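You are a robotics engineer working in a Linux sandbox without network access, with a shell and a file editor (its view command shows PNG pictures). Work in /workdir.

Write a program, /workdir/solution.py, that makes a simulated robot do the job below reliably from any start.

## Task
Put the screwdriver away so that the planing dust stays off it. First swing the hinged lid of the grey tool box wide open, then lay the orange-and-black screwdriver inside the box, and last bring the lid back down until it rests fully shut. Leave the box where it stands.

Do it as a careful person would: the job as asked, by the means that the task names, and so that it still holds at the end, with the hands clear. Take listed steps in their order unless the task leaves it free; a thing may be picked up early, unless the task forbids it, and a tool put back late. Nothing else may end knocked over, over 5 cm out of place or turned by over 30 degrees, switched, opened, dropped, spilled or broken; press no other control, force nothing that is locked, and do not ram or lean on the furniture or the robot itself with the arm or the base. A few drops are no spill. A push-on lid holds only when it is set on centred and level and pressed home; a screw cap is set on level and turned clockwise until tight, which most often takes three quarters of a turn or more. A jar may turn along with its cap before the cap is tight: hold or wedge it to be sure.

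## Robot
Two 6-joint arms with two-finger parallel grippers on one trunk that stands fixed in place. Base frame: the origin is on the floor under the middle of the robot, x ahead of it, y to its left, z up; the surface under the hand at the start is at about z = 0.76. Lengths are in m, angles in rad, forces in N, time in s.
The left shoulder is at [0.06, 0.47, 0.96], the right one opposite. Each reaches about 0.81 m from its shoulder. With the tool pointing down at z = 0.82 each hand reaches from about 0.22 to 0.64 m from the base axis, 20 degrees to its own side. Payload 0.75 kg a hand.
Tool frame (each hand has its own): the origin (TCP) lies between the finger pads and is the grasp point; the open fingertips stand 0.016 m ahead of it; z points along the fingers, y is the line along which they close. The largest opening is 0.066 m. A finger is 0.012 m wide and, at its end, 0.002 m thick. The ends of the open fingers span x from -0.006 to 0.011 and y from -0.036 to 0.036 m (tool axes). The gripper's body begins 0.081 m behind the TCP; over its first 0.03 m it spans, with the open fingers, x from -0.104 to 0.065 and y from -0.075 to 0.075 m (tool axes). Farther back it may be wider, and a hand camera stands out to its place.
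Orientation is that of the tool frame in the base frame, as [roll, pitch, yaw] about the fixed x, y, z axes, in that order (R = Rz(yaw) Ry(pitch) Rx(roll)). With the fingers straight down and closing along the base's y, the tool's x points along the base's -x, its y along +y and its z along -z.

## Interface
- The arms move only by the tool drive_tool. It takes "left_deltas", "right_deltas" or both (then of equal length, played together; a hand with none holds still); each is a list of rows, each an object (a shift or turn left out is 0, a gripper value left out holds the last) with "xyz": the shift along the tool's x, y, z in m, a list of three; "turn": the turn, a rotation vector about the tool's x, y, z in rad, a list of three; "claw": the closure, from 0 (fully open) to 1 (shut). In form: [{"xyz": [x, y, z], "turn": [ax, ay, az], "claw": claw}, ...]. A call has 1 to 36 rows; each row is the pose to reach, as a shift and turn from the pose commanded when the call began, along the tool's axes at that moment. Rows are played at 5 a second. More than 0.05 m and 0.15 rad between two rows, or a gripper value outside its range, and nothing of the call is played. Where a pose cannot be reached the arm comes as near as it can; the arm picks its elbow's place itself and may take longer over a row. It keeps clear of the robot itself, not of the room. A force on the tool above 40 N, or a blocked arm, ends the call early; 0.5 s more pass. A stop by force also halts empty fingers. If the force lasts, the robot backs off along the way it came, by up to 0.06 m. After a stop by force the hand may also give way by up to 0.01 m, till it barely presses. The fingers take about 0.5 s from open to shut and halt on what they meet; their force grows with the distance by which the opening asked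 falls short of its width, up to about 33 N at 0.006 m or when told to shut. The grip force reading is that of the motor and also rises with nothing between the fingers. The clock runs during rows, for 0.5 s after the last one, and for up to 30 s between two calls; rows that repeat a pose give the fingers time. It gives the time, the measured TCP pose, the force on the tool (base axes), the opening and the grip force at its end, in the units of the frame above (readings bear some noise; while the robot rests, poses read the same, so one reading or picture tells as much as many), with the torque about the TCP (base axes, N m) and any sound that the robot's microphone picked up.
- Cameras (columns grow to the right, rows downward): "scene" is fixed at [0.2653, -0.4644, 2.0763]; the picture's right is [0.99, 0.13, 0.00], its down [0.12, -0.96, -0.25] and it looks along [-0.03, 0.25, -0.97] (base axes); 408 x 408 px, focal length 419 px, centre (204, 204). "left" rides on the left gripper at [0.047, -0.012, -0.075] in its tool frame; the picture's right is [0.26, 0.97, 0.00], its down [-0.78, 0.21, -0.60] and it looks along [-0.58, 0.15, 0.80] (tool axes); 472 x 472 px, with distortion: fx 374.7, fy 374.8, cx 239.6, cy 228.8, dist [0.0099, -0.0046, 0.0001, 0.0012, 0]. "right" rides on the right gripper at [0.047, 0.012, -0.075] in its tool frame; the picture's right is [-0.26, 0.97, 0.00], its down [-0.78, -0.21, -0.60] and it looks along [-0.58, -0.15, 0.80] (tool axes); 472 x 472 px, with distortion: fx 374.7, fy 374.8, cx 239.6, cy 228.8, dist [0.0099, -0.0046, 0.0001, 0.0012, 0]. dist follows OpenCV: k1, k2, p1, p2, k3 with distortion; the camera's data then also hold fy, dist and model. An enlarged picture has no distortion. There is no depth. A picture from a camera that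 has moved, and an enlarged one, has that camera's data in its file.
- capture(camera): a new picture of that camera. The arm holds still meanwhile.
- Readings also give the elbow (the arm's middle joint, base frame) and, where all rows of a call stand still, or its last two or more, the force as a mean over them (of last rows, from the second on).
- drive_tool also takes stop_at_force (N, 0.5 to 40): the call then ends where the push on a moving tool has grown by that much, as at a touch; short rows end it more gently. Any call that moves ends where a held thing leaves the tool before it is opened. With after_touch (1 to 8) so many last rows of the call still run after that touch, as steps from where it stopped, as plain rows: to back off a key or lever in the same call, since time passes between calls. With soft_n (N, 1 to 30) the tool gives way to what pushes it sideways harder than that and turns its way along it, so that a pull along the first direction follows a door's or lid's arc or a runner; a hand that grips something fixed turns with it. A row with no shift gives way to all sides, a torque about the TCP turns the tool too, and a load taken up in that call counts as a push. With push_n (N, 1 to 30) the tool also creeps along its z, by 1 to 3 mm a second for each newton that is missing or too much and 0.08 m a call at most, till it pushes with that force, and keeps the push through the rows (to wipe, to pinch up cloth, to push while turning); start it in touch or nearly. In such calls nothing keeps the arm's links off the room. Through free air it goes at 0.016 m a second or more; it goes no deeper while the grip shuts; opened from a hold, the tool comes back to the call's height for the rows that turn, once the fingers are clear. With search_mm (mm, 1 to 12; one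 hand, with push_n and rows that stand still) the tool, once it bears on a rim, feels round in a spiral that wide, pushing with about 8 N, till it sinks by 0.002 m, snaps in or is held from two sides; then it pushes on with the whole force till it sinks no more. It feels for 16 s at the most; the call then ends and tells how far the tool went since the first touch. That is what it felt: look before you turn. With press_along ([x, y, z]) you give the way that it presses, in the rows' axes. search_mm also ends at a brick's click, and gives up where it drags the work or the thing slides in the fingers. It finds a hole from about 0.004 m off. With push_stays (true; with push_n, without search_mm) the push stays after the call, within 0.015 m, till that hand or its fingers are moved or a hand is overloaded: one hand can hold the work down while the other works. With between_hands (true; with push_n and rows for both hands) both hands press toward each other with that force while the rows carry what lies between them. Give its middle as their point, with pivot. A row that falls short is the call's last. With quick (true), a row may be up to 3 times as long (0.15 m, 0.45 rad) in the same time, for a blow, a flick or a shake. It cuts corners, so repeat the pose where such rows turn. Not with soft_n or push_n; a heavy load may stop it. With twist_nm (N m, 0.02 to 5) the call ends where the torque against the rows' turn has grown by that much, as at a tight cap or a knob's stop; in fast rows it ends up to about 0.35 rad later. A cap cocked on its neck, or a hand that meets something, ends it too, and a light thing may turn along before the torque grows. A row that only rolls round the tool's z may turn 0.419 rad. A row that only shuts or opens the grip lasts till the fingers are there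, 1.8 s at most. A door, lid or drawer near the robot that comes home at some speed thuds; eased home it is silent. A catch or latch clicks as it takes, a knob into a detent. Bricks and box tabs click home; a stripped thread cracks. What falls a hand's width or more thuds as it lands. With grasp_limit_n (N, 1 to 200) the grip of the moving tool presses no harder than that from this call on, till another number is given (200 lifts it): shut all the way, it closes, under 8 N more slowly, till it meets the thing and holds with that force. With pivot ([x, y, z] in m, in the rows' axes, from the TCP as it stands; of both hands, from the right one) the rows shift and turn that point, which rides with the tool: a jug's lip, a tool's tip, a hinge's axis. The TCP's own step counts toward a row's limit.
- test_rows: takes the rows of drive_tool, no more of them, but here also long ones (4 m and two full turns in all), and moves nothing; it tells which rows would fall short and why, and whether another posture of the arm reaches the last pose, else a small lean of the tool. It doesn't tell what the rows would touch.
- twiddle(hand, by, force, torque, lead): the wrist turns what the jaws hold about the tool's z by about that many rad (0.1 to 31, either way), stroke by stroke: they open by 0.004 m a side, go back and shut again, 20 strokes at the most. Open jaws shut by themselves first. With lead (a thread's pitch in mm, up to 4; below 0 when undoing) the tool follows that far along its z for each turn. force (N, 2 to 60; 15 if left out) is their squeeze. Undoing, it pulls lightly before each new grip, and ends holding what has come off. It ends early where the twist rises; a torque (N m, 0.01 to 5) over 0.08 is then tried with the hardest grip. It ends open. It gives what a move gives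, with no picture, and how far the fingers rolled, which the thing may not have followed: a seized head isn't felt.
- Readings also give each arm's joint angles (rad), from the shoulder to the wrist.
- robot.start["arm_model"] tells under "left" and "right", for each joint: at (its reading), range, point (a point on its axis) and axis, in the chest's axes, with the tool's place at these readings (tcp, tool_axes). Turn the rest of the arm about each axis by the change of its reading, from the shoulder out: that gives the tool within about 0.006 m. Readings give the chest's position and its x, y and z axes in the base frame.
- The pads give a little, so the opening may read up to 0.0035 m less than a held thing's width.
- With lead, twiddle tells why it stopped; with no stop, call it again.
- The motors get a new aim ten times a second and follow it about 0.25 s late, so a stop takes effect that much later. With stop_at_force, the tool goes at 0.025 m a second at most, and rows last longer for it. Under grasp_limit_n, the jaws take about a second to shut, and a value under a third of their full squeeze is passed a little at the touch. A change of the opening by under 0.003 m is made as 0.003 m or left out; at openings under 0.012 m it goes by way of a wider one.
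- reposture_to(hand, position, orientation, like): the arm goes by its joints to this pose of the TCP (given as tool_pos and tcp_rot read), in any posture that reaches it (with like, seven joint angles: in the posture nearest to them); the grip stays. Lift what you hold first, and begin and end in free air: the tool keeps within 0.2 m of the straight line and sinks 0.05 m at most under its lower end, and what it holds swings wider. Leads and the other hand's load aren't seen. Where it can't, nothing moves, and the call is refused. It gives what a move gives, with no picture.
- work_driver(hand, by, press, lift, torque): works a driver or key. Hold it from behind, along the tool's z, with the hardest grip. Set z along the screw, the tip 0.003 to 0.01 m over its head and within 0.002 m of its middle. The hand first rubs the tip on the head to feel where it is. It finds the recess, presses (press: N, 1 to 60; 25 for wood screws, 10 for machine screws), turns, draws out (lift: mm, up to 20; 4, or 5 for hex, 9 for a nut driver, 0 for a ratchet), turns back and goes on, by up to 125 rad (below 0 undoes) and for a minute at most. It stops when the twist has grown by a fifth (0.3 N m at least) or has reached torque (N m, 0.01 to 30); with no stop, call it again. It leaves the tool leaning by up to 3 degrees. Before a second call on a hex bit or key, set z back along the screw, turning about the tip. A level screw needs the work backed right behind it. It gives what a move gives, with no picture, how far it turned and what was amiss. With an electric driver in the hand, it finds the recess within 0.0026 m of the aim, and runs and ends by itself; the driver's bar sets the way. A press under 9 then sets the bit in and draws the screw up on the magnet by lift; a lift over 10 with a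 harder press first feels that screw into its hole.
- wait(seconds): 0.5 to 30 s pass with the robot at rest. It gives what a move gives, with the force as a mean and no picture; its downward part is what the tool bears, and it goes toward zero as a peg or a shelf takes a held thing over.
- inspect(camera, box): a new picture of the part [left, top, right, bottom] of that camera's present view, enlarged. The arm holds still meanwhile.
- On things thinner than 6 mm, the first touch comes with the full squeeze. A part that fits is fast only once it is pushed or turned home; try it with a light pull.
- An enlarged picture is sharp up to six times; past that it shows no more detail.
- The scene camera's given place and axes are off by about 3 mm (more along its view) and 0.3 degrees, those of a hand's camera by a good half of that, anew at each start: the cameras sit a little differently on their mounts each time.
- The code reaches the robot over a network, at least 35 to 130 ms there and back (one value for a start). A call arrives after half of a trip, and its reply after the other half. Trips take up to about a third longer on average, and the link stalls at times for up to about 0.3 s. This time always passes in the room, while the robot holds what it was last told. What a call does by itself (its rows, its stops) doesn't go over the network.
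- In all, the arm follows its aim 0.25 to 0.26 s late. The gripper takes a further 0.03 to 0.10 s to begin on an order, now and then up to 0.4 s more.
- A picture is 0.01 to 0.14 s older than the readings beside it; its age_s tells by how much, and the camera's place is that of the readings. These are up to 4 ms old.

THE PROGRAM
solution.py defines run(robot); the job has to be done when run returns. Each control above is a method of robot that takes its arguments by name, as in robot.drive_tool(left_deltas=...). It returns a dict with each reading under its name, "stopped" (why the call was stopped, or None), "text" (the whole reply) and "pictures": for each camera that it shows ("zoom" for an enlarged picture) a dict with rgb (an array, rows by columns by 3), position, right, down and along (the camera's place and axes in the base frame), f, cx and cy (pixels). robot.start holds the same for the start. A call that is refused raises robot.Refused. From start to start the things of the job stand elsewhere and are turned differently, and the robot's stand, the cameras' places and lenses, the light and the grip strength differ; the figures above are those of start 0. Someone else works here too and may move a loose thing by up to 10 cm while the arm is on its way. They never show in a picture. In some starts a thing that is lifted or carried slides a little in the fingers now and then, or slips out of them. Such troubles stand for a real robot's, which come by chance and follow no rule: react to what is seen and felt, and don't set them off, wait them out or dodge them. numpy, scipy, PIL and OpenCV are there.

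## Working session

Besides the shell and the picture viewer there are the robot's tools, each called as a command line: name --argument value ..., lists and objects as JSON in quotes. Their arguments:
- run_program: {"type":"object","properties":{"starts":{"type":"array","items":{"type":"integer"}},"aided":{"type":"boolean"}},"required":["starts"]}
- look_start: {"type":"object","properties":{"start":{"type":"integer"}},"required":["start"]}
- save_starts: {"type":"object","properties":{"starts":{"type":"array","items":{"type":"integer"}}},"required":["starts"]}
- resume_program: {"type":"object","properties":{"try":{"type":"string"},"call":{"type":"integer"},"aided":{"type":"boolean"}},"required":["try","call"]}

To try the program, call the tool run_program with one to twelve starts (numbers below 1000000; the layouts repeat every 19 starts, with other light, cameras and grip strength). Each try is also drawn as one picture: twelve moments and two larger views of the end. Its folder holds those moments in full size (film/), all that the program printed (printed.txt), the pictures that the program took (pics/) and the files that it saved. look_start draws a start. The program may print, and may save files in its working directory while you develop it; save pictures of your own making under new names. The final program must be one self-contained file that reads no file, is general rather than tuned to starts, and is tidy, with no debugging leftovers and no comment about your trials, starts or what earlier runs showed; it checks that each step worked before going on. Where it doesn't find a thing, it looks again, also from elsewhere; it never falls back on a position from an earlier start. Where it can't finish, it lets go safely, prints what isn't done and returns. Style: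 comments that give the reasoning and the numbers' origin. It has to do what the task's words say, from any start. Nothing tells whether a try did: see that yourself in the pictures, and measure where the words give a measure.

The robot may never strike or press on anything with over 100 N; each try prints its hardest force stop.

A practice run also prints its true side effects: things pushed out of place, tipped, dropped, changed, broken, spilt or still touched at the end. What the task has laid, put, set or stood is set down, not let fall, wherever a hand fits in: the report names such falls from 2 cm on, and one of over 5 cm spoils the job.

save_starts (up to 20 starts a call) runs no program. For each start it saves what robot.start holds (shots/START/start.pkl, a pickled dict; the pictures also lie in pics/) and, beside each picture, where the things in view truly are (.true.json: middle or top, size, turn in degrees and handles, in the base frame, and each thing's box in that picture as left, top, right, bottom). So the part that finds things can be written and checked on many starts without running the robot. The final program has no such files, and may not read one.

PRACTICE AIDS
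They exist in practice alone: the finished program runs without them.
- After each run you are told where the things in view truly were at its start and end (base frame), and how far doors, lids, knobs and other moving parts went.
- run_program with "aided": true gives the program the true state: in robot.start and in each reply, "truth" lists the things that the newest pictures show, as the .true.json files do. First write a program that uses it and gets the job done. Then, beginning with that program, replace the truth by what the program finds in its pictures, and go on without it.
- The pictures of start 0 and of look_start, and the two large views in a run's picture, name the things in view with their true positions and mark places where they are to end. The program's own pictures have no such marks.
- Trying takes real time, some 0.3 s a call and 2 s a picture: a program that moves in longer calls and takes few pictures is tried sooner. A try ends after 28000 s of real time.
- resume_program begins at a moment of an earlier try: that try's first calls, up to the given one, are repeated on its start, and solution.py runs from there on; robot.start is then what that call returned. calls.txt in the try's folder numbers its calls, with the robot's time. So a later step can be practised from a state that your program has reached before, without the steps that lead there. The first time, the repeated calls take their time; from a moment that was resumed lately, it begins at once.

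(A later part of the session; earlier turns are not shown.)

```bash
cd /workdir; cat src/c_box.py src/d_driver.py
```

```text
# ---------------------------------------------------------------- seeing the box

# The box frame has its origin on the table under the box's middle, x toward the hinge, y to the
# robot's left. All sizes of the box are measured from pictures of it.
HALF_WIDTH, HALF_LENGTH = 0.1038, 0.2
FLOOR_Z, RIM_Z, LID_Z = 0.003, 0.124, 0.179
HINGE = vec(0.106, 0, RIM_Z)
WIDE_OPEN = 105    # degrees, at the hinge's stop


def on_lid(point, degrees):
    """Where a point of the shut lid is when the lid stands open by that angle."""
    return HINGE + (point - HINGE) @ about_y(degrees).T


class BoxEdges:
    """Points, 4 mm apart, on the straight edges that the box shows in a picture."""

    def __init__(self):
        self.rows = []
        wide, long, front = HALF_WIDTH, HALF_LENGTH, (-1, 0, 0)
        for y, z, weight in ((0.0922, 0.128, 2), (0.1322, 0.128, 2)):    # latch plates on the lid
            self.add(True, (-0.1083, y, z), (-0.1083, y, 0.1417), front, weight)
        self.add(True, (-0.1083, 0.095, 0.1437), (-0.1083, 0.129, 0.1437), front)
        for y in (0.0894, 0.1352):                                       # and on the body
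            self.add(False, (-0.1078, y, 0.096), (-0.1078, y, 0.114), front, 2)
        self.add(False, (-0.1078, 0.092, 0.0938), (-0.1078, 0.132, 0.0938), front)
        for y, z in ((0.156, 0.105), (0.1443, 0.105), (0.1314, 0.085), (0.1194, 0.085)):    # ribs
            self.add(False, (-0.1047, y, 0.015), (-0.1055, y, z), front, 0.4, facing=0.4)
        self.add(False, (-0.1057, 0.146, 0.1067), (-0.1057, 0.154, 0.1067), front, facing=0.4)
        # The tab, a rounded bar that is lighter than the lid.
        self.add(True, (-0.1056, 0.002, 0.1295), (-0.1056, 0.027, 0.1295), (-0.5, 0, -1), 1.5,
                 radius=0.0042, lighter=(0.5, 0, 1), facing=0.2)
        self.add(True, (-wide, 0.002, 0.1337), (-wide, 0.027, 0.1337), (-1, 0, 1),
                 lighter=(-1, 0, -1), facing=0.7)
        self.add(True, (-0.1056, 0.0306, 0.128), (-0.1056, 0.0306, 0.131), (-0.5, 1, 0), 2,
                 radius=0.0042, lighter=(0, -1, 0), facing=0.6)
        # The lid's rim, lighter than what lies under it.
        for near, far in ((0.04, 0.08), (0.145, 0.18)):
            self.add(True, (-wide, near, RIM_Z), (-wide, far, RIM_Z), front, 1.5, lighter=UP)
        self.add(True, (-0.08, long, RIM_Z), (0.08, long, RIM_Z), (0, 1, 0), lighter=UP)
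        # The body's foot, darker than the table.
        self.add(False, (-0.0976, 0.002, FLOOR_Z), (-0.0976, 0.11, FLOOR_Z), front, 0.5, lighter=-UP)
        self.add(False, (-0.08, 0.1941, FLOOR_Z), (0.08, 0.1941, FLOOR_Z), (0, 1, 0), 0.5, lighter=-UP)
        for y in (0.0998, 0.1806):                                       # panels on the lid
            self.add(True, (-0.054, y, 0.1811), (0.054, y, 0.1811), UP, facing=0.15)
        self.add(True, (-0.075, 0.1851, 0.1658), (0.075, 0.1851, 0.1658), (0, 1, 1), radius=0.0132)
        for side in (-1, 1):
            self.add(True, (side * 0.065, 0.11, 0.1811), (side * 0.065, 0.17, 0.1811), UP, facing=0.15)
            self.add(True, (side * 0.0889, 0.002, 0.1658), (side * 0.0889, 0.175, 0.1658),
                     (side, 0, 1), 0.7, radius=0.0132)
            self.add(True, (side * 0.0894, 0.1856, 0.128), (side * 0.0877, 0.1839, 0.165),
                     (side, 1, 0), radius=0.0144)
            self.add(False, (side * 0.0832, 0.1797, 0.01), (side * 0.0894, 0.1856, 0.118),
                     (side, 1, 0), 0.7, radius=0.0144)
        # The lower side of the dark seam, 1.5 mm wide, that shows only while the lid is shut.
        first_seam = len(self.rows)
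        for near, far in ((0.04, 0.08), (0.145, 0.18)):
            self.add(False, (-wide, near, 0.1225), (-wide, far, 0.1225), front, 2, lighter=-UP)
        # Rims that show only while the lid is off them.
        first_rim = len(self.rows)
        for side in (-1, 1):
            self.add(False, (side * 0.103, 0.002, 0.123), (side * 0.103, 0.18, 0.123), UP, 0.7, facing=-1)
        self.add(False, (-0.085, 0.199, 0.123), (0.085, 0.199, 0.123), UP, facing=-1)
        self.add(True, (-0.103, 0.002, RIM_Z), (-0.103, 0.18, RIM_Z), (1, 0, 0), 0.7, facing=-0.12)
        self.add(True, (-0.085, 0.199, RIM_Z), (0.085, 0.199, RIM_Z), (0, -1, 0), facing=-0.12)
        (self.lid, self.points, self.along, self.outward, self.lighter, self.weight, self.radius,
         self.facing) = (np.array(column) for column in zip(*self.rows))
        self.rim = np.arange(len(self.rows)) >= first_rim
        self.seam = (np.arange(len(self.rows)) >= first_seam) & ~self.rim

    def add(self, lid, begin, end, outward, weight=1.0, radius=0.0, lighter=(0, 0, 0), facing=None):
        """An edge of the box's left half, and its mirror image. A sharp edge shows when `outward`
        points at the camera by more than the cosine `facing`. A rounded one is given by its axis
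        and shows as an outline, where that lies so near to `outward`."""
        begin, end = vec(*begin), vec(*end)
        facing = facing or (0.72 if radius else 0.12)
        for mirror in (vec(1, 1, 1), vec(1, -1, 1)):
            for point in np.linspace(begin, end, max(2, int(np.linalg.norm(end - begin) / 0.004))):
                self.rows.append((lid, point * mirror, unit(end - begin) * mirror,
                                  unit(vec(*outward)) * mirror, lighter * mirror, weight, radius, facing))

    def seen_from(self, eye, degrees):
        """Index, place, direction and lighter side of the points that show from `eye`."""
        swing = about_y(degrees)
        points = np.where(self.lid[:, None], on_lid(self.points, degrees), self.points)
        along, outward, lighter = (np.where(self.lid[:, None], v @ swing.T, v)
                                   for v in (self.along, self.outward, self.lighter))
        sight = eye - points
        square = sight - along * np.sum(sight * along, 1, keepdims=True)
        sine = np.minimum(self.radius / np.linalg.norm(square, axis=1), 0.9)[:, None]
        aside = unit(np.cross(along, square))
        aside *= np.sign(np.sum(aside * outward, 1, keepdims=True))
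        normal = aside * np.sqrt(1 - sine ** 2) + unit(square) * sine
        points = points + normal * self.radius[:, None]
        shows = np.sum(np.where(self.radius[:, None] > 0, normal, unit(sight)) * outward, 1) > self.facing
        shows &= ~(self.rim if degrees < 1.5 else self.seam)
        shows &= ~self.walled_off(eye, points, 0.008, RIM_Z - 0.0015)
        shows &= ~self.walled_off(on_lid(eye, -degrees), on_lid(points, -degrees), LID_Z - 0.005, RIM_Z)
        index = np.flatnonzero(shows)
        return index, points[index], along[index], lighter[index] * (degrees < 60)

    @staticmethod
    def walled_off(eye, points, closed_z, open_z):
        """Which points lie behind a wall of the shell that is closed at one height and open at the
        other. The shell is taken some millimetres too small, so that it spares its own edges."""
        corners = np.array([[-0.096, -0.192, closed_z], [0.096, 0.192, open_z]])
        cuts = (corners[:, None] - eye) / (points - eye + 1e-12)
        enter, leave = cuts.min(0).max(1), cuts.max(0).min(1)
        mouth = cuts[1, :, 2]
        return (enter < leave) & (leave > 0) & (((enter < 1) & (enter != mouth))
                                                | ((leave < 1) & (leave != mouth)))


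BOX_EDGES = BoxEdges()


class Photo:
    """A picture without its lens distortion, and the camera's pose in the base frame."""

    def __init__(self, picture):
        self.focal = vec(picture["f"], picture.get("fy", picture["f"]))
        self.centre = vec(picture["cx"], picture["cy"]) - 0.5
        self.rgb = picture["rgb"]
        if "dist" in picture:
            lens = np.r_[np.c_[np.diag(self.focal), self.centre], [[0, 0, 1]]]
            self.rgb = cv2.undistort(self.rgb, lens, np.array(picture["dist"]))
        self.pos = np.array(picture["position"])
        self.rot = Rotation.from_matrix(
            np.column_stack([picture["right"], picture["down"], picture["along"]])).as_matrix()

    def pixels(self, local):
        """Columns and rows of points that are given in the camera's axes."""
        return self.centre + self.focal * local[..., :2] / np.maximum(local[..., 2:], 1e-3)

    def rays(self, pixels):
        """Directions of sight in the base frame, each of length 1 along the camera's axis."""
        flat = (pixels - self.centre) / self.focal
        return np.concatenate([flat, np.ones_like(flat[..., :1])], -1) @ self.rot.T


def finger_mask(hand):
    """Where the open or nearly open fingers stand in their own camera's picture."""
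    inward = (2 * JAW - hand.gap) * 2000    # px; each jaw moves 4 px a millimetre
    near = [(0, 92), (120 + inward, 92 + inward / 3), (124 + inward, 140 + inward / 3),
            (0, 320 + 4 * inward)]
    far = [(342 - inward, 195), (356 - inward, 155), (480, 207), (480, 472), (390 - 2 * inward, 472)]
    mask = np.zeros((472, 480), np.uint8)
    cv2.fillPoly(mask, [np.int32(near), np.int32(far)], 1)
    mask = cv2.dilate(mask, np.ones((13, 13)))
    return (mask if hand.side == "left" else mask[:, ::-1])[:, :472] > 0


class BoxFit:
    """Fits the box's edges to those of a picture.

    The state has seven numbers: the camera's shift and its turn about `pivot`, both in the box
    frame and counted from the believed pose, and the lid's angle in degrees. `spread` tells how far
    the first six may be off, and keeps the fit in place where the picture leaves it open."""

    def __init__(self, photo, box_pos, box_rot, pivot, spread, hidden=False):
        self.photo, self.pivot, self.spread = photo, pivot, spread
        self.eye, self.axes = box_rot.T @ (photo.pos - box_pos), box_rot.T @ photo.rot
        self.hidden = np.pad(np.zeros(np.subtract(photo.rgb.shape[:2], 8), bool), 4,
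                             constant_values=True) | hidden
        # In the logarithm an edge is as strong in the shade as in the sun.
        shade = np.log(photo.rgb.mean(2, dtype=np.float32) + 15)
        self.slopes = {blur: np.dstack([ndimage.gaussian_filter(shade, blur, order)
                                        for order in ((0, 1), (1, 0))])
                       * np.float32(blur ** 0.5) * ~self.hidden[..., None] for blur in (1.2, 2.5)}

    def leeway(self, believed):
        """A shut lid is held at its angle; any other may be some degrees off."""
        return np.r_[self.spread, 3 if believed[6] else 0.01]

    def camera(self, state):
        spin = turn(state[3:6])
        return self.pivot + spin @ (self.eye - self.pivot) + state[:3], spin @ self.axes

    def edges(self, state):
        """The edge points as this state shows them: pixels, normals (toward the lighter side where
        that is known), whether it is known, weights, and how the pixels move with the state."""
        eye, axes = self.camera(state)
        index, points, along, lighter = BOX_EDGES.seen_from(eye, state[6])
        local = (points - eye) @ axes
        pixels = self.photo.pixels(local)
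        keep = (local[:, 2] > 0.03) & (np.abs(pixels - self.photo.centre).max(1) < 330)
        index, points, along, lighter, local, pixels = (
            v[keep] for v in (index, points, along, lighter, local, pixels))

        def drift(motion):
            return (self.photo.pixels(local + 1e-5 * motion @ axes) - pixels) / 1e-5

        tangent = drift(along)
        normal = unit(tangent + 1e-9) @ [[0, 1], [-1, 0]]
        normal[np.sum(drift(lighter) * normal, 1) < 0] *= -1
        weight = BOX_EDGES.weight[index] * np.clip(np.linalg.norm(tangent, axis=1) / 2000, 0.15, 1.5)
        swing = np.cross([0, np.radians(1), 0], points - HINGE) * BOX_EDGES.lid[index, None]
        motions = [*-np.eye(3), *(np.cross(points - self.pivot - state[:3], axis) for axis in np.eye(3)),
                   swing]
        return pixels, normal, lighter.any(1), weight, np.stack([drift(m) for m in motions], -1)

    def match(self, state, reach, blur):
        """For each point in view the offset, within `reach` px along its normal, of the picture's
        edge and that edge's clearness from 0 to 1; then the weights and the Jacobian."""
        pixels, normal, sided, weight, moves = self.edges(state)
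        column, row = np.clip(pixels, 0, np.subtract(self.hidden.shape[::-1], 1)).astype(int).T
        pixels, normal, sided, weight, moves = (v[~self.hidden[row, column]]
                                                for v in (pixels, normal, sided, weight, moves))
        tangent, offsets = normal @ [[0, -1], [1, 0]], np.linspace(-reach, reach, 17)
        probes = pixels[:, None] + normal[:, None] * offsets[:, None]
        slope = np.zeros(probes.shape)
        for slide in (-3, 0, 3) if len(probes) else ():
            slope += cv2.remap(self.slopes[blur], np.float32(probes + slide * tangent[:, None]), None,
                               cv2.INTER_LINEAR) / 3
        across = np.sum(slope * normal[:, None], 2)
        strength = np.where(sided[:, None], across, np.abs(across))
        strength = np.maximum(strength - np.abs(np.sum(slope * tangent[:, None], 2)), 0)
        best = np.argmax(strength * np.exp(-0.7 * (offsets / reach) ** 2), 1)
        strength = strength[np.arange(len(best)), best]
        clear = strength / (strength + 0.015) * (best > 0) * (best < 16)
        return offsets[best], clear, weight, np.einsum("pi,pij->pj", normal, moves)

    def refine(self, state, believed, reach=14):
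        """The fit next to `state`, as (score, share of the edges found, state)."""
        leeway = self.leeway(believed)
        for reach in np.minimum((14, 9, 6, 4, 3, 3), reach):
            offset, clear, weight, jacobian = self.match(state, reach, 2.5 if reach > 4 else 1.2)
            step = np.zeros(7)
            for _ in range(4):
                trust = weight * (2 * clear / reach) ** 2 / (1 + (3 * (offset - jacobian @ step) / reach) ** 2)
                step = np.linalg.solve(jacobian.T @ (jacobian * trust[:, None]) + np.diag(leeway ** -2),
                                       jacobian.T @ (trust * offset) - (state - believed) / leeway ** 2)
            state = state + step
        offset, clear, weight, _ = self.match(state, 3, 1.2)
        found = weight @ (clear * np.exp(-0.5 * (offset / 1.5) ** 2))
        # Texture alone gives a point about 0.15; ten points' worth of doubt spoils a fit on scraps.
        score = found - 0.15 * weight.sum() - 0.5 * np.sum(((state - believed) / leeway) ** 2)
        return score, found / (weight.sum() + 5), state

    def search(self, starts, believed, cell):
        """The best fit around any of these states. Each is first slid over the picture, by up to 14
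        cells of `cell` px, on maps of the edges that run in each of 24 directions."""
        maps = []
        for angle in np.arange(24) * np.pi / 12:
            across, lengthwise = np.moveaxis(self.slopes[2.5 if cell > 2 else 1.2] @ about_z(np.degrees(angle))[:2, :2], 2, 0)
            strength = np.maximum(across - 1.5 * np.abs(lengthwise), 0)
            clear = cv2.dilate(strength / (strength + 0.02), np.ones((2 * cell + 1, 2 * cell + 1)))
            maps.append(np.pad(np.where(self.hidden, 0.15, clear)[::cell, ::cell], 30, constant_values=0.15))
        maps = np.float32(maps)
        maps = np.concatenate([0.85 * np.maximum(maps, np.roll(maps, 12, 0)), maps]) - 0.15
        slides, rated = np.arange(-14, 15, 2), []
        for state in starts:
            pixels, normal, sided, weight, moves = self.edges(state)
            way = np.rint(np.arctan2(normal[:, 1], normal[:, 0]) * 12 / np.pi).astype(int) % 24 + 24 * sided
            column, row = np.clip(np.rint(pixels / cell).astype(int) + 30, 14, maps.shape[1] - 15).T
            scores = np.tensordot(weight, maps[way[:, None, None], row[:, None, None] + slides[:, None],
                                               column[:, None, None] + slides], 1)
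            slide = slides[list(np.unravel_index(scores.argmax(), scores.shape))][::-1] * cell
            gain = np.tensordot(weight, moves[..., :3], 1) / (weight.sum() + 1e-9) * self.spread[:3]
            state = state + np.r_[np.linalg.pinv(gain) @ slide * self.spread[:3], 0, 0, 0, 0]
            rated.append((scores.max() - 0.5 * np.sum(((state - believed) / self.leeway(believed)) ** 2), state))
        rated.sort(key=lambda entry: -entry[0])
        return max((self.refine(state, believed, 5 * cell) for _, state in rated[:25]), key=lambda fit: fit[0])


# ---------------------------------------------------------------- seeing the screwdriver

# The handle's two orange parts as (place along the axis, radius), measured from pictures. Places
# count from the middle of the black grip toward the tip.
BUTT = [(-0.045, 0.002), (-0.0439, 0.008), (-0.0412, 0.0132), (-0.0369, 0.0161), (-0.0282, 0.0159)]
COLLAR = [(0.0343, 0.0121), (0.0509, 0.0133), (0.0557, 0.0108), (0.0581, 0.005)]
BULGE = (-0.022, 0.0185)    # the thickest part of the grip, which hides the butt from the tip's side
TIP_PLACE = 0.159
AXIS_Z = 0.015       # of the lying handle above what it lies on
ORANGE_SPAN = 0.082    # between the middles of butt and collar
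COMPASS = np.array([[np.cos(a), np.sin(a)] for a in np.arange(16) * np.pi / 8])


def lathe(profile):
    """Points and normals of the surface that a profile sweeps about the x axis."""
    place, radius = (np.interp(np.arange(3 * len(profile) - 2) / 3, range(len(profile)), column)
                     for column in np.transpose(profile))
    ring = np.array([[0, np.cos(a), np.sin(a)] for a in np.arange(48) * np.pi / 24])
    slope = np.stack([-np.gradient(radius), np.gradient(place)], 1)
    points = place[:, None, None] * vec(1, 0, 0) + radius[:, None, None] * ring
    normals = unit(slope[:, :1, None] * vec(1, 0, 0) + slope[:, 1:, None] * ring)
    return points.reshape(-1, 3), normals.reshape(-1, 3)


ORANGE_PARTS = lathe(BUTT), lathe(COLLAR)


def orange_pairs(photo, level, slack, least):
    """Pairs of orange patches that have about the size and spacing of butt and collar if they lie
    at this height. Each patch is given as its pixels and its middle in the base frame."""
    colour = cv2.GaussianBlur(np.float32(photo.rgb), (0, 0), 0.7) + 8
    # Making the picture's median grey takes out the camera's colour cast. The logarithm of red over
    # blue is then 0.6 to 1.0 on the handle; `least` is its threshold. Sunlit wood is yellower.
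    red, green, blue = np.moveaxis(colour / np.median(colour / colour[..., :1], (0, 1)), 2, 0)
    labels, _ = ndimage.label((np.log(red / blue) > least) & (np.log(red / green) > least / 2))
    patches = []
    for label, window in enumerate(ndimage.find_objects(labels), 1):
        # The handle tints the wood beside it, but faintly.
        glow = (red - blue)[window] * (labels[window] == label)
        parts, _ = ndimage.label(glow > 0.42 * np.percentile(glow[glow > 0], 90))
        pixels = np.argwhere(parts == np.bincount(parts.ravel())[1:].argmax() + 1)
        pixels = (pixels + [window[0].start, window[1].start])[:, ::-1]
        ray = photo.rays(pixels.mean(0))
        depth = (level - photo.pos[2]) / ray[2]
        area = len(pixels) * (depth / photo.focal[0]) ** 2    # about 500 mm2 for either part
        if depth > 0 and 1.2e-4 < area < 16e-4:
            patches.append((pixels, photo.pos + depth * ray))
    return [(one, other) for one in patches for other in patches
            if abs(np.linalg.norm(one[1] - other[1]) / ORANGE_SPAN - 1) < slack]


def fit_screwdriver(photo, level, doubt):
    """The middle of the grip and the direction of the tip in the base frame, or None.
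    The outlines of butt and collar are fitted to the orange patches, taken both ways round. The
    axis is believed to lie at the height `level`, give or take `doubt`; the size tells the rest."""
    fits = []
    for patches in (pair for least in (0.3, 0.42, 0.56)
                    for pair in orange_pairs(photo, level, 0.15 + 12 * doubt, least)):
        butt, collar = patches[0][1], patches[1][1]
        scale = np.linalg.norm(butt - photo.pos) / photo.focal[0]    # m a pixel
        reaches = [pixels @ COMPASS.T for pixels, _ in patches]
        # Where the picture's border cuts a patch, its outline says nothing.
        ends = np.concatenate([pixels[reach.argmax(0)] for (pixels, _), reach in zip(patches, reaches)])
        whole = (ends.min(1) > 3) & np.all(ends < np.subtract(photo.rgb.shape[1::-1], 4), 1)
        if whole.sum() < 20:
            continue
        outline = np.concatenate([reach.max(0) + 0.4 for reach in reaches])

        def misses(pose):
            axes, drawn = about_z(pose[3]) @ about_y(pose[4]), []
            for points, normals in ORANGE_PARTS:
                sight = points - (photo.pos - pose[:3]) @ axes
                back = (points[:, :1] - BULGE[0]) / (sight[:, :1] + 1e-9)    # the share of it to the bulge
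                hidden = (back[:, 0] > 0) & (np.linalg.norm((points - back * sight)[:, 1:], axis=1) < BULGE[1])
                local = sight[(np.sum(sight * normals, 1) < 0) & ~hidden] @ axes.T @ photo.rot
                drawn.append((photo.pixels(local) @ COMPASS.T).max(0, initial=-1e3))
            # In mm. Lying on its tip, the handle slopes by some degrees.
            return np.r_[((np.concatenate(drawn) - outline) * scale * 1000)[whole],
                         (pose[2] - level) / doubt, pose[4] / 3]

        guess = np.r_[0.56 * butt + 0.44 * collar, heading(collar - butt), 0]
        fit = optimize.least_squares(misses, guess, loss="soft_l1", x_scale=[0.003] * 3 + [3, 3], max_nfev=30)
        fits.append((np.mean(np.abs(fit.fun)), fit.x))
    miss, pose = min(fits, key=lambda fit: fit[0], default=(np.inf, None))
    return (pose[:3], about_z(pose[3])[:, 0]) if miss < 1.6 else None
```

```bash
cd /workdir; sed -n 1,420p src/e_job.py
```

```text
# ---------------------------------------------------------------- looking

AJAR = 2.3           # degrees; the lid rests on its catch there
FREE = AJAR + 0.5
GOOD_SHARE = 0.45    # true fits find 0.55 to 0.8 of the edges


def box_in_photo(photo, doubt, hidden=False):
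    """The box's place, its axes and the lid's angle, searched for all over the table; or None.
    The camera's height may be off by `doubt`. From above, a lid that is ajar looks shut."""
    middle = vec(0.37, 0.05, TABLE_Z)
    fit = BoxFit(photo, middle, np.eye(3), np.zeros(3), vec(0.3, 0.3, doubt, doubt, doubt, 1), hidden)
    cell = 2 if photo.focal[0] < 520 * np.linalg.norm(photo.pos - middle) else 3
    places = [np.r_[-about_z(yaw) @ vec(x, y, 0), 0, 0, np.radians(yaw)]
              for x in np.linspace(-0.12, 0.12, 4) for y in np.linspace(-0.28, 0.28, 8)
              for yaw in range(-32, 33, 4)]
    _, share, state = max((fit.search([np.r_[place, lid] for place in places], np.r_[np.zeros(6), lid], cell)
                           for lid in (0, WIDE_OPEN)), key=lambda result: result[1])
    if share < GOOD_SHARE:
        return None
    rot = about_z(-np.degrees(state[5]))
    return middle - rot @ vec(*state[:2], 0), rot, state[6]


def locate_box(rig):
    """Find the box by the scene camera, or else by a hand's, and return the lid's angle."""
    rig.left.park()
    rig.right.park()
    found = box_in_photo(rig.photo("scene"), 0.002)
    for hand in (rig.left, rig.right):
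        if not found:
            hand.hover(-50 * hand.outward, -50 * hand.outward)
            hand.grip(OPEN)
            found = box_in_photo(rig.photo(hand.side), 0.03, finger_mask(hand))
            hand.park()
    if not found:
        raise Unfinished("the tool box was not found")
    rig.box_pos, rig.box_rot, lid = found
    if not rig.touched:    # whatever moved it so far was not the robot
        rig.home = rig.box_pos, rig.box_rot
    return lid


def sight(hand, guesses, wide):
    """Fit the box in a new picture of this hand's camera, from each of these believed states.
    `wide` is for a new posture, where the readings may be off by 30 mm and 8 degrees."""
    box_rot = hand.error_rot.T @ hand.rig.box_rot
    fit = BoxFit(hand.rig.photo(hand.side), hand.read_pos - box_rot @ hand.pos, box_rot, hand.pos,
                 np.repeat([0.012, 0.06] if wide else [0.0045, 0.03], 3), finger_mask(hand))
    if wide:
        tilts = (-6, -2, 2, 6)
        changes = np.array([np.r_[fit.axes[:, 2] * depth, fit.axes @ np.radians([nod, pan, roll]), 0]
                            for depth in (-0.014, 0, 0.014) for nod in tilts for pan in tilts
                            for roll in np.linspace(-10, 10, 9)])
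        fits = [fit.search(guess + changes, guess, 3) for guess in guesses]
    else:
        fits = [fit.refine(guess, guess) for guess in guesses]
    _, share, state = max(fits, key=lambda result: result[0])
    return state if share > GOOD_SHARE else None


def look(hand, lids, wide=False):
    """Measure where the hand truly is and return the lid's angle, which is near one of `lids`."""
    guesses = [np.r_[np.zeros(6), lid] for lid in lids]
    state = sight(hand, guesses, wide)
    if state is None:    # once more, from a little higher
        hand.shift([0, 0, 0.02] if wide else [0, 0, 0])
        state = sight(hand, guesses, True)
    if state is None:
        raise Unfinished(f"the {hand.side} camera did not find the tool box")
    box_rot = hand.rig.box_rot
    hand.error_pos = hand.error_pos + box_rot @ state[:3]
    hand.error_rot = box_rot @ turn(state[3:6]) @ box_rot.T @ hand.error_rot
    return state[6]


def come_to_see(hand, pos, rot, above, lids):
    """Take up a new posture from `above` it (the arm follows a descent closely, a rise not) and
    look."""
    hand.forget()
    if not (hand.swing_to(*hand.as_read(pos + above, rot)) and hand.go(pos, rot, claw=OPEN)):
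        if np.linalg.norm(hand.pos - pos) > 0.04:
            raise Unfinished(f"the {hand.side} hand was stopped on its way to the tool box")
    return look(hand, lids, wide=True)


def withdraw(hand):
    """Back off and park. The swing to the parking place dips, so it begins well clear of the lid."""
    if hand.parked:
        return
    if hand.rig.box_pos is not None:
        upright = hand.rot[2, 2] < -0.74    # steeper than any pose at the lid
        if hand.lead[2] < -0.005:
            hand.ease_off()
        if not upright:    # the fingers may be under the lid
            hand.shift(-0.06 * hand.rot[:, 2] * [1, 1, 0], step=0.015)
        hand.shift([0, 0, max(0.28 - hand.pos[2], 0)])
        if upright:
            hand.shift([0, hand.outward * max(0.33 - hand.outward * hand.pos[1], 0), 0])
        elif abs(hand.pos[1]) < HALF_LENGTH:
            hand.shift([0, 0.1 * hand.outward, max(0.43 - hand.pos[2], 0)])
    hand.park()


# ---------------------------------------------------------------- the lid

# The catch may hold more than the empty box weighs, so the left hand lifts the tab while the right
# keeps the body down. Neither can follow the lid's whole arc without dragging the box, so from 15
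# degrees on the lid rides on shut fingers, which reach in from both ends like rods.
HOOK_TIP = vec(-HALF_WIDTH, -0.01, 0.125)    # under the tab, a little toward the right hand
LOWER_TIP = vec(0, -JAW, TIP)
END_LOOK = vec(0, -0.045, 0.04)
PROP_ANGLE = 22


def front_rot(rig):
    """The left hand square to the box's front, unless that takes its wrist, 0.25 m behind the
    fingers, past the end of its reach at y = -0.06. Any flatter, it meets the robot's platform."""
    tab = rig.box_pos + rig.box_rot @ HOOK_TIP
    most = np.degrees(np.arcsin(np.clip((tab[1] + 0.06) / 0.25, -1, 1)))
    return side_on(np.clip(most - heading(rig.box_rot[:, 0]), -20, 0), 6)


def end_rot(rig):
    """The right hand square to the box's end: its fingertips hold on the wall only within about 15
    degrees of that. On a box turned clockwise it splits the difference, to stay off the robot."""
    return side_on(90 - min(heading(rig.box_rot[:, 0]), 0) / 2, 8)


def under_lid(rig, degrees, out=0.0):
    """The pose at which the right hand's shut fingers bear the lid's rim at this angle, or `out`
    of it along the fingers. They taper, and are 20 mm from their axis where the rim lies on them."""
    rot = side_on(np.interp(degrees, [20, 60], [heading(end_rot(rig)[:, 2]), 80]), 8)
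    tip = vec(-0.06, -0.168, RIM_Z - np.interp(degrees, [30, 90], [0.02, 0.012]))
    return on_lid(tip, degrees) - rot[:, 2] * (TIP + out), rot


def behind_lid(degrees, out=0.0):
    """The same for the left hand's fingers, against the lid's top."""
    rot = side_on(-78, 8) @ about_z(180)
    return on_lid(vec(-0.055, 0.165, LID_Z + 0.014), degrees) - rot[:, 2] * (TIP + out), rot


def end_view(hand):
    """A pose, in the posture of the two above, from which the camera sees both box and lid."""
    rot = side_on(-90 * hand.outward, 12) @ about_z(90 + 90 * hand.outward)
    return vec(-0.085, 0.31 * hand.outward, 0.18), rot


def see_end(hand, lid):
    return come_to_see(hand, *end_view(hand), vec(0, 0.03 * hand.outward, 0.13), [lid])


def front_view(rig):
    rot = front_rot(rig)
    return HOOK_TIP + [0, 0, 0.06] - 0.082 * rot[:, 2], rot


def see_front(hand):
    come_to_see(hand, *front_view(hand.rig), vec(0, 0.04, 0.14), [0, AJAR])
    hand.restate_aim()
    return see_seam(hand)


def see_seam(hand):
    """Whether the lid is shut or ajar, as its angle. The lid's rim hides the 8 mm between the two
    from any camera but one that is near and low, so the fingertips go to 14 mm before the tab."""
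    rot = front_rot(hand.rig)
    for offset in ([-0.04, 0, 0.02], [-0.018, 0, 0.007]):
        hand.go(HOOK_TIP - rot @ LOWER_TIP + offset, rot, step=0.01)
        lid = look(hand, [0, AJAR], wide=True)
    return AJAR if lid > AJAR / 2 else 0


class Hook:
    """The left hand's lower fingertip under the tab. The jaws stay open, so the camera keeps its
    view; a pinch would have to slant, and then works itself off the tab."""

    def __init__(self, hand, lid):
        self.hand, self.lid, self.rot = hand, lid, front_rot(hand.rig)
        self.creep = self.twist = 0.0
        pos = on_lid(HOOK_TIP - [0, 0, 0.005], lid) - self.rot @ LOWER_TIP
        for _ in range(4):    # the jaws clear tab and top by only 6 mm each
            hand.go(pos + [-0.014, 0, 0], self.rot, step=0.004)
            look(hand, [lid])
            if hand.pos[2] < pos[2] + 0.002:
                break
        # The tab is 6 mm deep and the camera judges depth to 3 mm, so the hand goes on until it
        # sees the box give way or its command leads by 10 mm, which is about 8 N.
        hand.rig.touched = True
        hand.shift([pos[0] - 0.002 - hand.pos[0], 0, 0], step=0.004)
        look(hand, [lid])
        untouched = hand.error_pos
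        for _ in range(8):
            hand.shift([0.0025, 0, 0], step=0.004)
            look(hand, [lid])
            given = (untouched - hand.error_pos) @ hand.rig.box_rot[:, 0]
            if given > 0.0012 or hand.lead[0] > 0.01 or hand.pos[0] > pos[0] + 0.006:
                break
        # Where on the shut lid the fingertip was set, and where it was last seen.
        self.seat = self.spot = np.r_[on_lid(self.tip, -lid)[:2], HOOK_TIP[2]]

    @property
    def tip(self):
        return self.hand.pos + self.hand.rot @ LOWER_TIP

    @property
    def risen(self):
        """By how many degrees the tab has come up, be it with the lid alone or with the whole box."""
        return np.degrees(np.arcsin((self.tip[2] - self.seat[2]) / (HINGE[0] - self.seat[0])))

    def watch(self):
        """Measure the lid's angle on the body, and how far the fingertip has crept from its seat."""
        hand, guesses = self.hand, []
        for lid in (0, max(self.risen, AJAR)):
            spin = vec(0, np.radians(lid - self.risen), self.twist)
            shift = on_lid(self.spot, lid) - turn(spin) @ hand.rot @ LOWER_TIP - hand.pos
            # The box may have slid sideways by more than one fit's reach, which is 4 mm.
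            guesses += [np.r_[shift + [0, slid, 0], spin, lid] for slid in (0.007, 0, -0.007, -0.014, -0.021)]
        state = sight(hand, guesses, False)
        if state is None:
            state = sight(hand, guesses, True)
        if state is None:
            raise Unfinished("the left camera lost the tab")
        self.twist, self.lid = state[5:]
        self.spot = on_lid(hand.pos + state[:3] + turn(state[3:6]) @ hand.rot @ LOWER_TIP, -self.lid)
        self.creep = max(self.seat[0] - self.spot[0], 0)
        if self.spot[2] > self.seat[2] + 0.005:
            raise Unfinished("the tab slipped off the finger")

    def step(self, degrees):
        """Move the tab by this angle from where it has got to; the arm sticks and then starts."""
        hand = self.hand
        arc = on_lid(self.seat, self.risen + degrees) - on_lid(self.seat, self.risen)
        if self.lid > FREE:
            aside = (self.seat[1] - self.spot[1]) / 3
        else:
            # The arm reaches across from the left. By its joints' stiffness it pulls straight up
            # when the command leads by 0.14 mm to the right for each millimetre upward.
            lead = hand.aim_pos - hand.read_pos + arc
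            aside = -0.14 * lead[2] - lead[1]
        hand.go(self.tip + arc + [self.creep, aside, 0] - self.rot @ LOWER_TIP, self.rot, step=0.004)


def on_seam(rig, degrees, offset):
    """The right hand's pose with its fingertips next to the seam, near the front of the box's end,
    when the box is tipped back by this angle. At this slope the tips need little pressure to hold."""
    rot = about_y(degrees) @ side_on(heading(end_rot(rig)[:, 2]), 42)
    return on_lid(vec(-0.07, -HALF_LENGTH, RIM_Z) + offset, degrees) - rot[:, 2] * TIP, rot


def push_body_down(rig, hook, harder):
    """The right fingertips slide down the end of the tipped box, catch on the body's rim in the
    seam and push the body back onto the table. The left hand only holds still, so the friction in
    its joints works for it."""
    left, right = rig.left, rig.right
    tilt = hook.risen
    # The box has slid along with the tab and turned about it.
    slid = (hook.tip - on_lid(hook.spot, tilt)) * [1, 1, 0] - [hook.twist * HALF_LENGTH, 0, 0]
    right.go(*on_seam(rig, tilt, slid + [0, -0.015, 0.022]), step=0.006, claw=SHUT)
    hook.watch()
    if hook.lid > FREE:    # a catch near the limit gives with time
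        right.go(*on_seam(rig, 0, END_LOOK), claw=OPEN)
        return
    # With a lead toward the robot, the fingertips drag the tab onto the hook rather than off it.
    right.go(*on_seam(rig, tilt, slid + [-0.002 - right.lead[0], -0.002, 0.011]), step=0.004)
    right.shift([0, 0.005 + harder, 0], step=0.003)
    for _ in range(18):
        # The left hand leans against the right one's push, unless it nears the end of the tab.
        follow = [hook.creep, 0.001 if hook.spot[1] < -0.027 else -0.0004,
                  0.002 * np.clip(tilt - hook.risen, 0, 2)]
        whole = rig.drive({right: right.aim_by([0, 0.001, -0.003]), left: left.aim_by(follow)}, step=0.003)
        hook.watch()
        tip = right.pos + TIP * right.rot[:, 2]
        if hook.lid > FREE or tip[2] < RIM_Z or not whole:
            break
    right.error_pos = right.error_pos - rig.box_rot[:, 1] * (tip[1] + HALF_LENGTH)    # the box has slid
    right.shift([0, -0.005, max(-right.lead[2], 0) + 0.004], step=0.004)
    right.shift([0, -0.035, 0.01], step=0.006)
    right.go(*on_seam(rig, 0, END_LOOK), claw=OPEN)


def lift_lid(rig, hook):
    """Raise the tab. A catch of over 7 N lets the whole box tip instead of the lid."""
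    pushes = 0
    for _ in range(40):
        if hook.lid > FREE:
            for _ in range(3):    # the jolt of the catch may have shaken the finger half off
                if hook.creep > 0.002:
                    hook.step(0)
                    hook.watch()
            if hook.risen > 14:
                return
            hook.step(3)
        elif hook.risen < 3.5:
            hook.step(3 if hook.risen < 1.5 else 1.8)
        elif pushes < 3:
            push_body_down(rig, hook, 0.002 * pushes)
            pushes += 1
        else:
            break
        if hook.risen > 1:
            hook.watch()
    for _ in range(8):
        if hook.risen > 0:
            hook.step(-2)
    raise Unfinished("the lid's catch did not give")


def lower_lid(rig, degrees):
    """Bring the lid down on the right hand's fingers, and let it slide off their taper."""
    right, rot = rig.right, end_rot(rig)
    route = [under_lid(rig, angle) for angle in np.linspace(degrees, 14, int((degrees - 14) / 8) + 2)[1:]]
    route += [(vec(-0.06, -0.168, z) - rot[:, 2] * (TIP + out), rot)
              for out, z in ((0.005, 0.14), (0.015, 0.133), (0.025, 0.129), (0.035, 0.128), (0.06, 0.128))]
    right.restate_aim()
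    for pos, rot in route:
        right.go(pos, rot, step=0.008 if pos[2] > 0.16 else 0.003)
        # Fingers that are lower than they were seen to be lie on the body's rim, and would drag it.
        if right.lead[2] < -0.002:
            right.error_pos = right.error_pos - UP * (right.pos[2] - pos[2] + 0.002)
            right.ease_off()


def carry_lid(rig, angles):
    """Take the lid over its point of balance, near 68 degrees, between the fingers of both hands.
    They leave it 11 degrees of play, so that they never squeeze it."""
    for angle in angles:
        if not rig.drive({rig.right: rig.right.aim_for(*under_lid(rig, min(angle, 90))),
                          rig.left: rig.left.aim_for(*behind_lid(angle + 11))}, step=0.008):
            print("A hand fell short along the lid's arc.")


def open_lid(rig):
    left, right = rig.left, rig.right
    come_to_see(right, *on_seam(rig, 0, [0, -0.07, 0.06]), vec(0, -0.01, 0.14), [0, AJAR])
    lid = see_front(left)
    right.go(*on_seam(rig, 0, END_LOOK), step=0.01)
    look(right, [lid])
    hook = Hook(left, lid)
    lift_lid(rig, hook)
    lid = look(right, [hook.risen], wide=True)
    if lid < 10:
        raise Unfinished("the lid did not come up")
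    # The fingers go in 6 mm under the rim: once they bear it, going deeper would drag the box.
    right.go(*under_lid(rig, lid + 4, 0.06), claw=SHUT)
    right.go(*under_lid(rig, lid - 2, 0.042), step=0.006)
    right.go(*under_lid(rig, lid - 2), step=0.006)
    left.shift([-0.025, 0, 0], step=0.008)
    right.reach(*under_lid(rig, PROP_ANGLE), step=0.008)
    withdraw(left)
    try:
        if see_end(left, PROP_ANGLE) < PROP_ANGLE - 8:
            raise Unfinished("the lid does not lie on the right hand's fingers")
    except Unfinished:
        lower_lid(rig, PROP_ANGLE)
        raise

    left.go(*behind_lid(70, 0.1), claw=SHUT)
    left.reach(*behind_lid(70))
    for angle in (28, 36, 44, 51, 58):
        right.go(*under_lid(rig, angle), step=0.008)
    carry_lid(rig, (66, 74, 82, 90, 98, 104))
    rig.drive({right: right.aim_for(*under_lid(rig, 90, 0.1)), left: left.aim_for(*behind_lid(115, 0.1))})
    left.go(*end_view(left), claw=OPEN)
    if look(left, [WIDE_OPEN], wide=True) < WIDE_OPEN - 10:
        raise Unfinished("the lid did not come wide open")


def on_wall(hand):
    """The hand from above, with its jaws on both sides of the open box's front wall."""
    return vec(0.002 - HALF_WIDTH, 0.15 * hand.outward, RIM_Z - 0.008), top_down(-90 * hand.outward)


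def drift(rig):
    """By how much the robot has shifted the box, at the end that has moved most."""
    ends = np.array([[0, -HALF_LENGTH, 0], [0, HALF_LENGTH, 0]])
    return np.linalg.norm(rig.box_pos - rig.home[0] + ends @ (rig.box_rot - rig.home[1]).T, axis=1).max()


def put_back(rig):
    """The empty box slides at 6 N, so forcing its catch shifts it by a centimetre or two. Both hands
    pinch its front wall and slide it back to where it stood."""
    hands = rig.left, rig.right
    for hand in hands:
        pos, rot = on_wall(hand)
        outward = vec(0, hand.outward, 0)
        come_to_see(hand, pos + 0.07 * outward + [0.04, 0, 0.12], rot, 0.1 * outward + 0.06 * UP, [WIDE_OPEN])
        hand.go(pos + 0.05 * UP, rot)
        look(hand, [WIDE_OPEN])
        hand.go(pos + 0.03 * UP, rot)
        hand.reach(pos, rot, step=0.01)
    rig.drive({hand: hand.aim_by([0, 0, 0]) for hand in hands}, claw=SHUT, hold=4)
    rig.box_pos, rig.box_rot = rig.home
    for _ in range(3):
        if not rig.drive({hand: hand.aim_for(*on_wall(hand)) for hand in hands}, step=0.005):
            break
    # With its lead taken back, a hand does not jump when it lets go.
    rig.drive({hand: hand.aim_by(-hand.lead * [1, 1, 0]) for hand in hands}, claw=OPEN, hold=3)


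def press_home(left):
    """Press on the lid's front edge, harder and harder, until the catch clicks."""
    rot = side_on(0, 45)
    pos = vec(-0.08, 0.03, LID_Z) - rot[:, 2] * TIP
    left.shift([-0.04, 0, 0], step=0.015)
    left.reach(pos + [-0.06, 0, 0.05], rot, within=0.01, claw=SHUT)
    left.go(pos + [0, 0, 0.015], rot)
    left.rig.clicked = False
    for _ in range(10):
        if not left.shift([0, 0, -0.01], step=0.005) or left.rig.clicked:
            break
    left.reach(pos + [0, 0, 0.04], rot, within=0.02)
    left.go(pos + [-0.06, 0, 0.04], rot, claw=OPEN)
    left.go(*front_view(left.rig))
    look(left, [0, AJAR], wide=True)


def shut_lid(rig, lid):
    left, right = rig.left, rig.right
```

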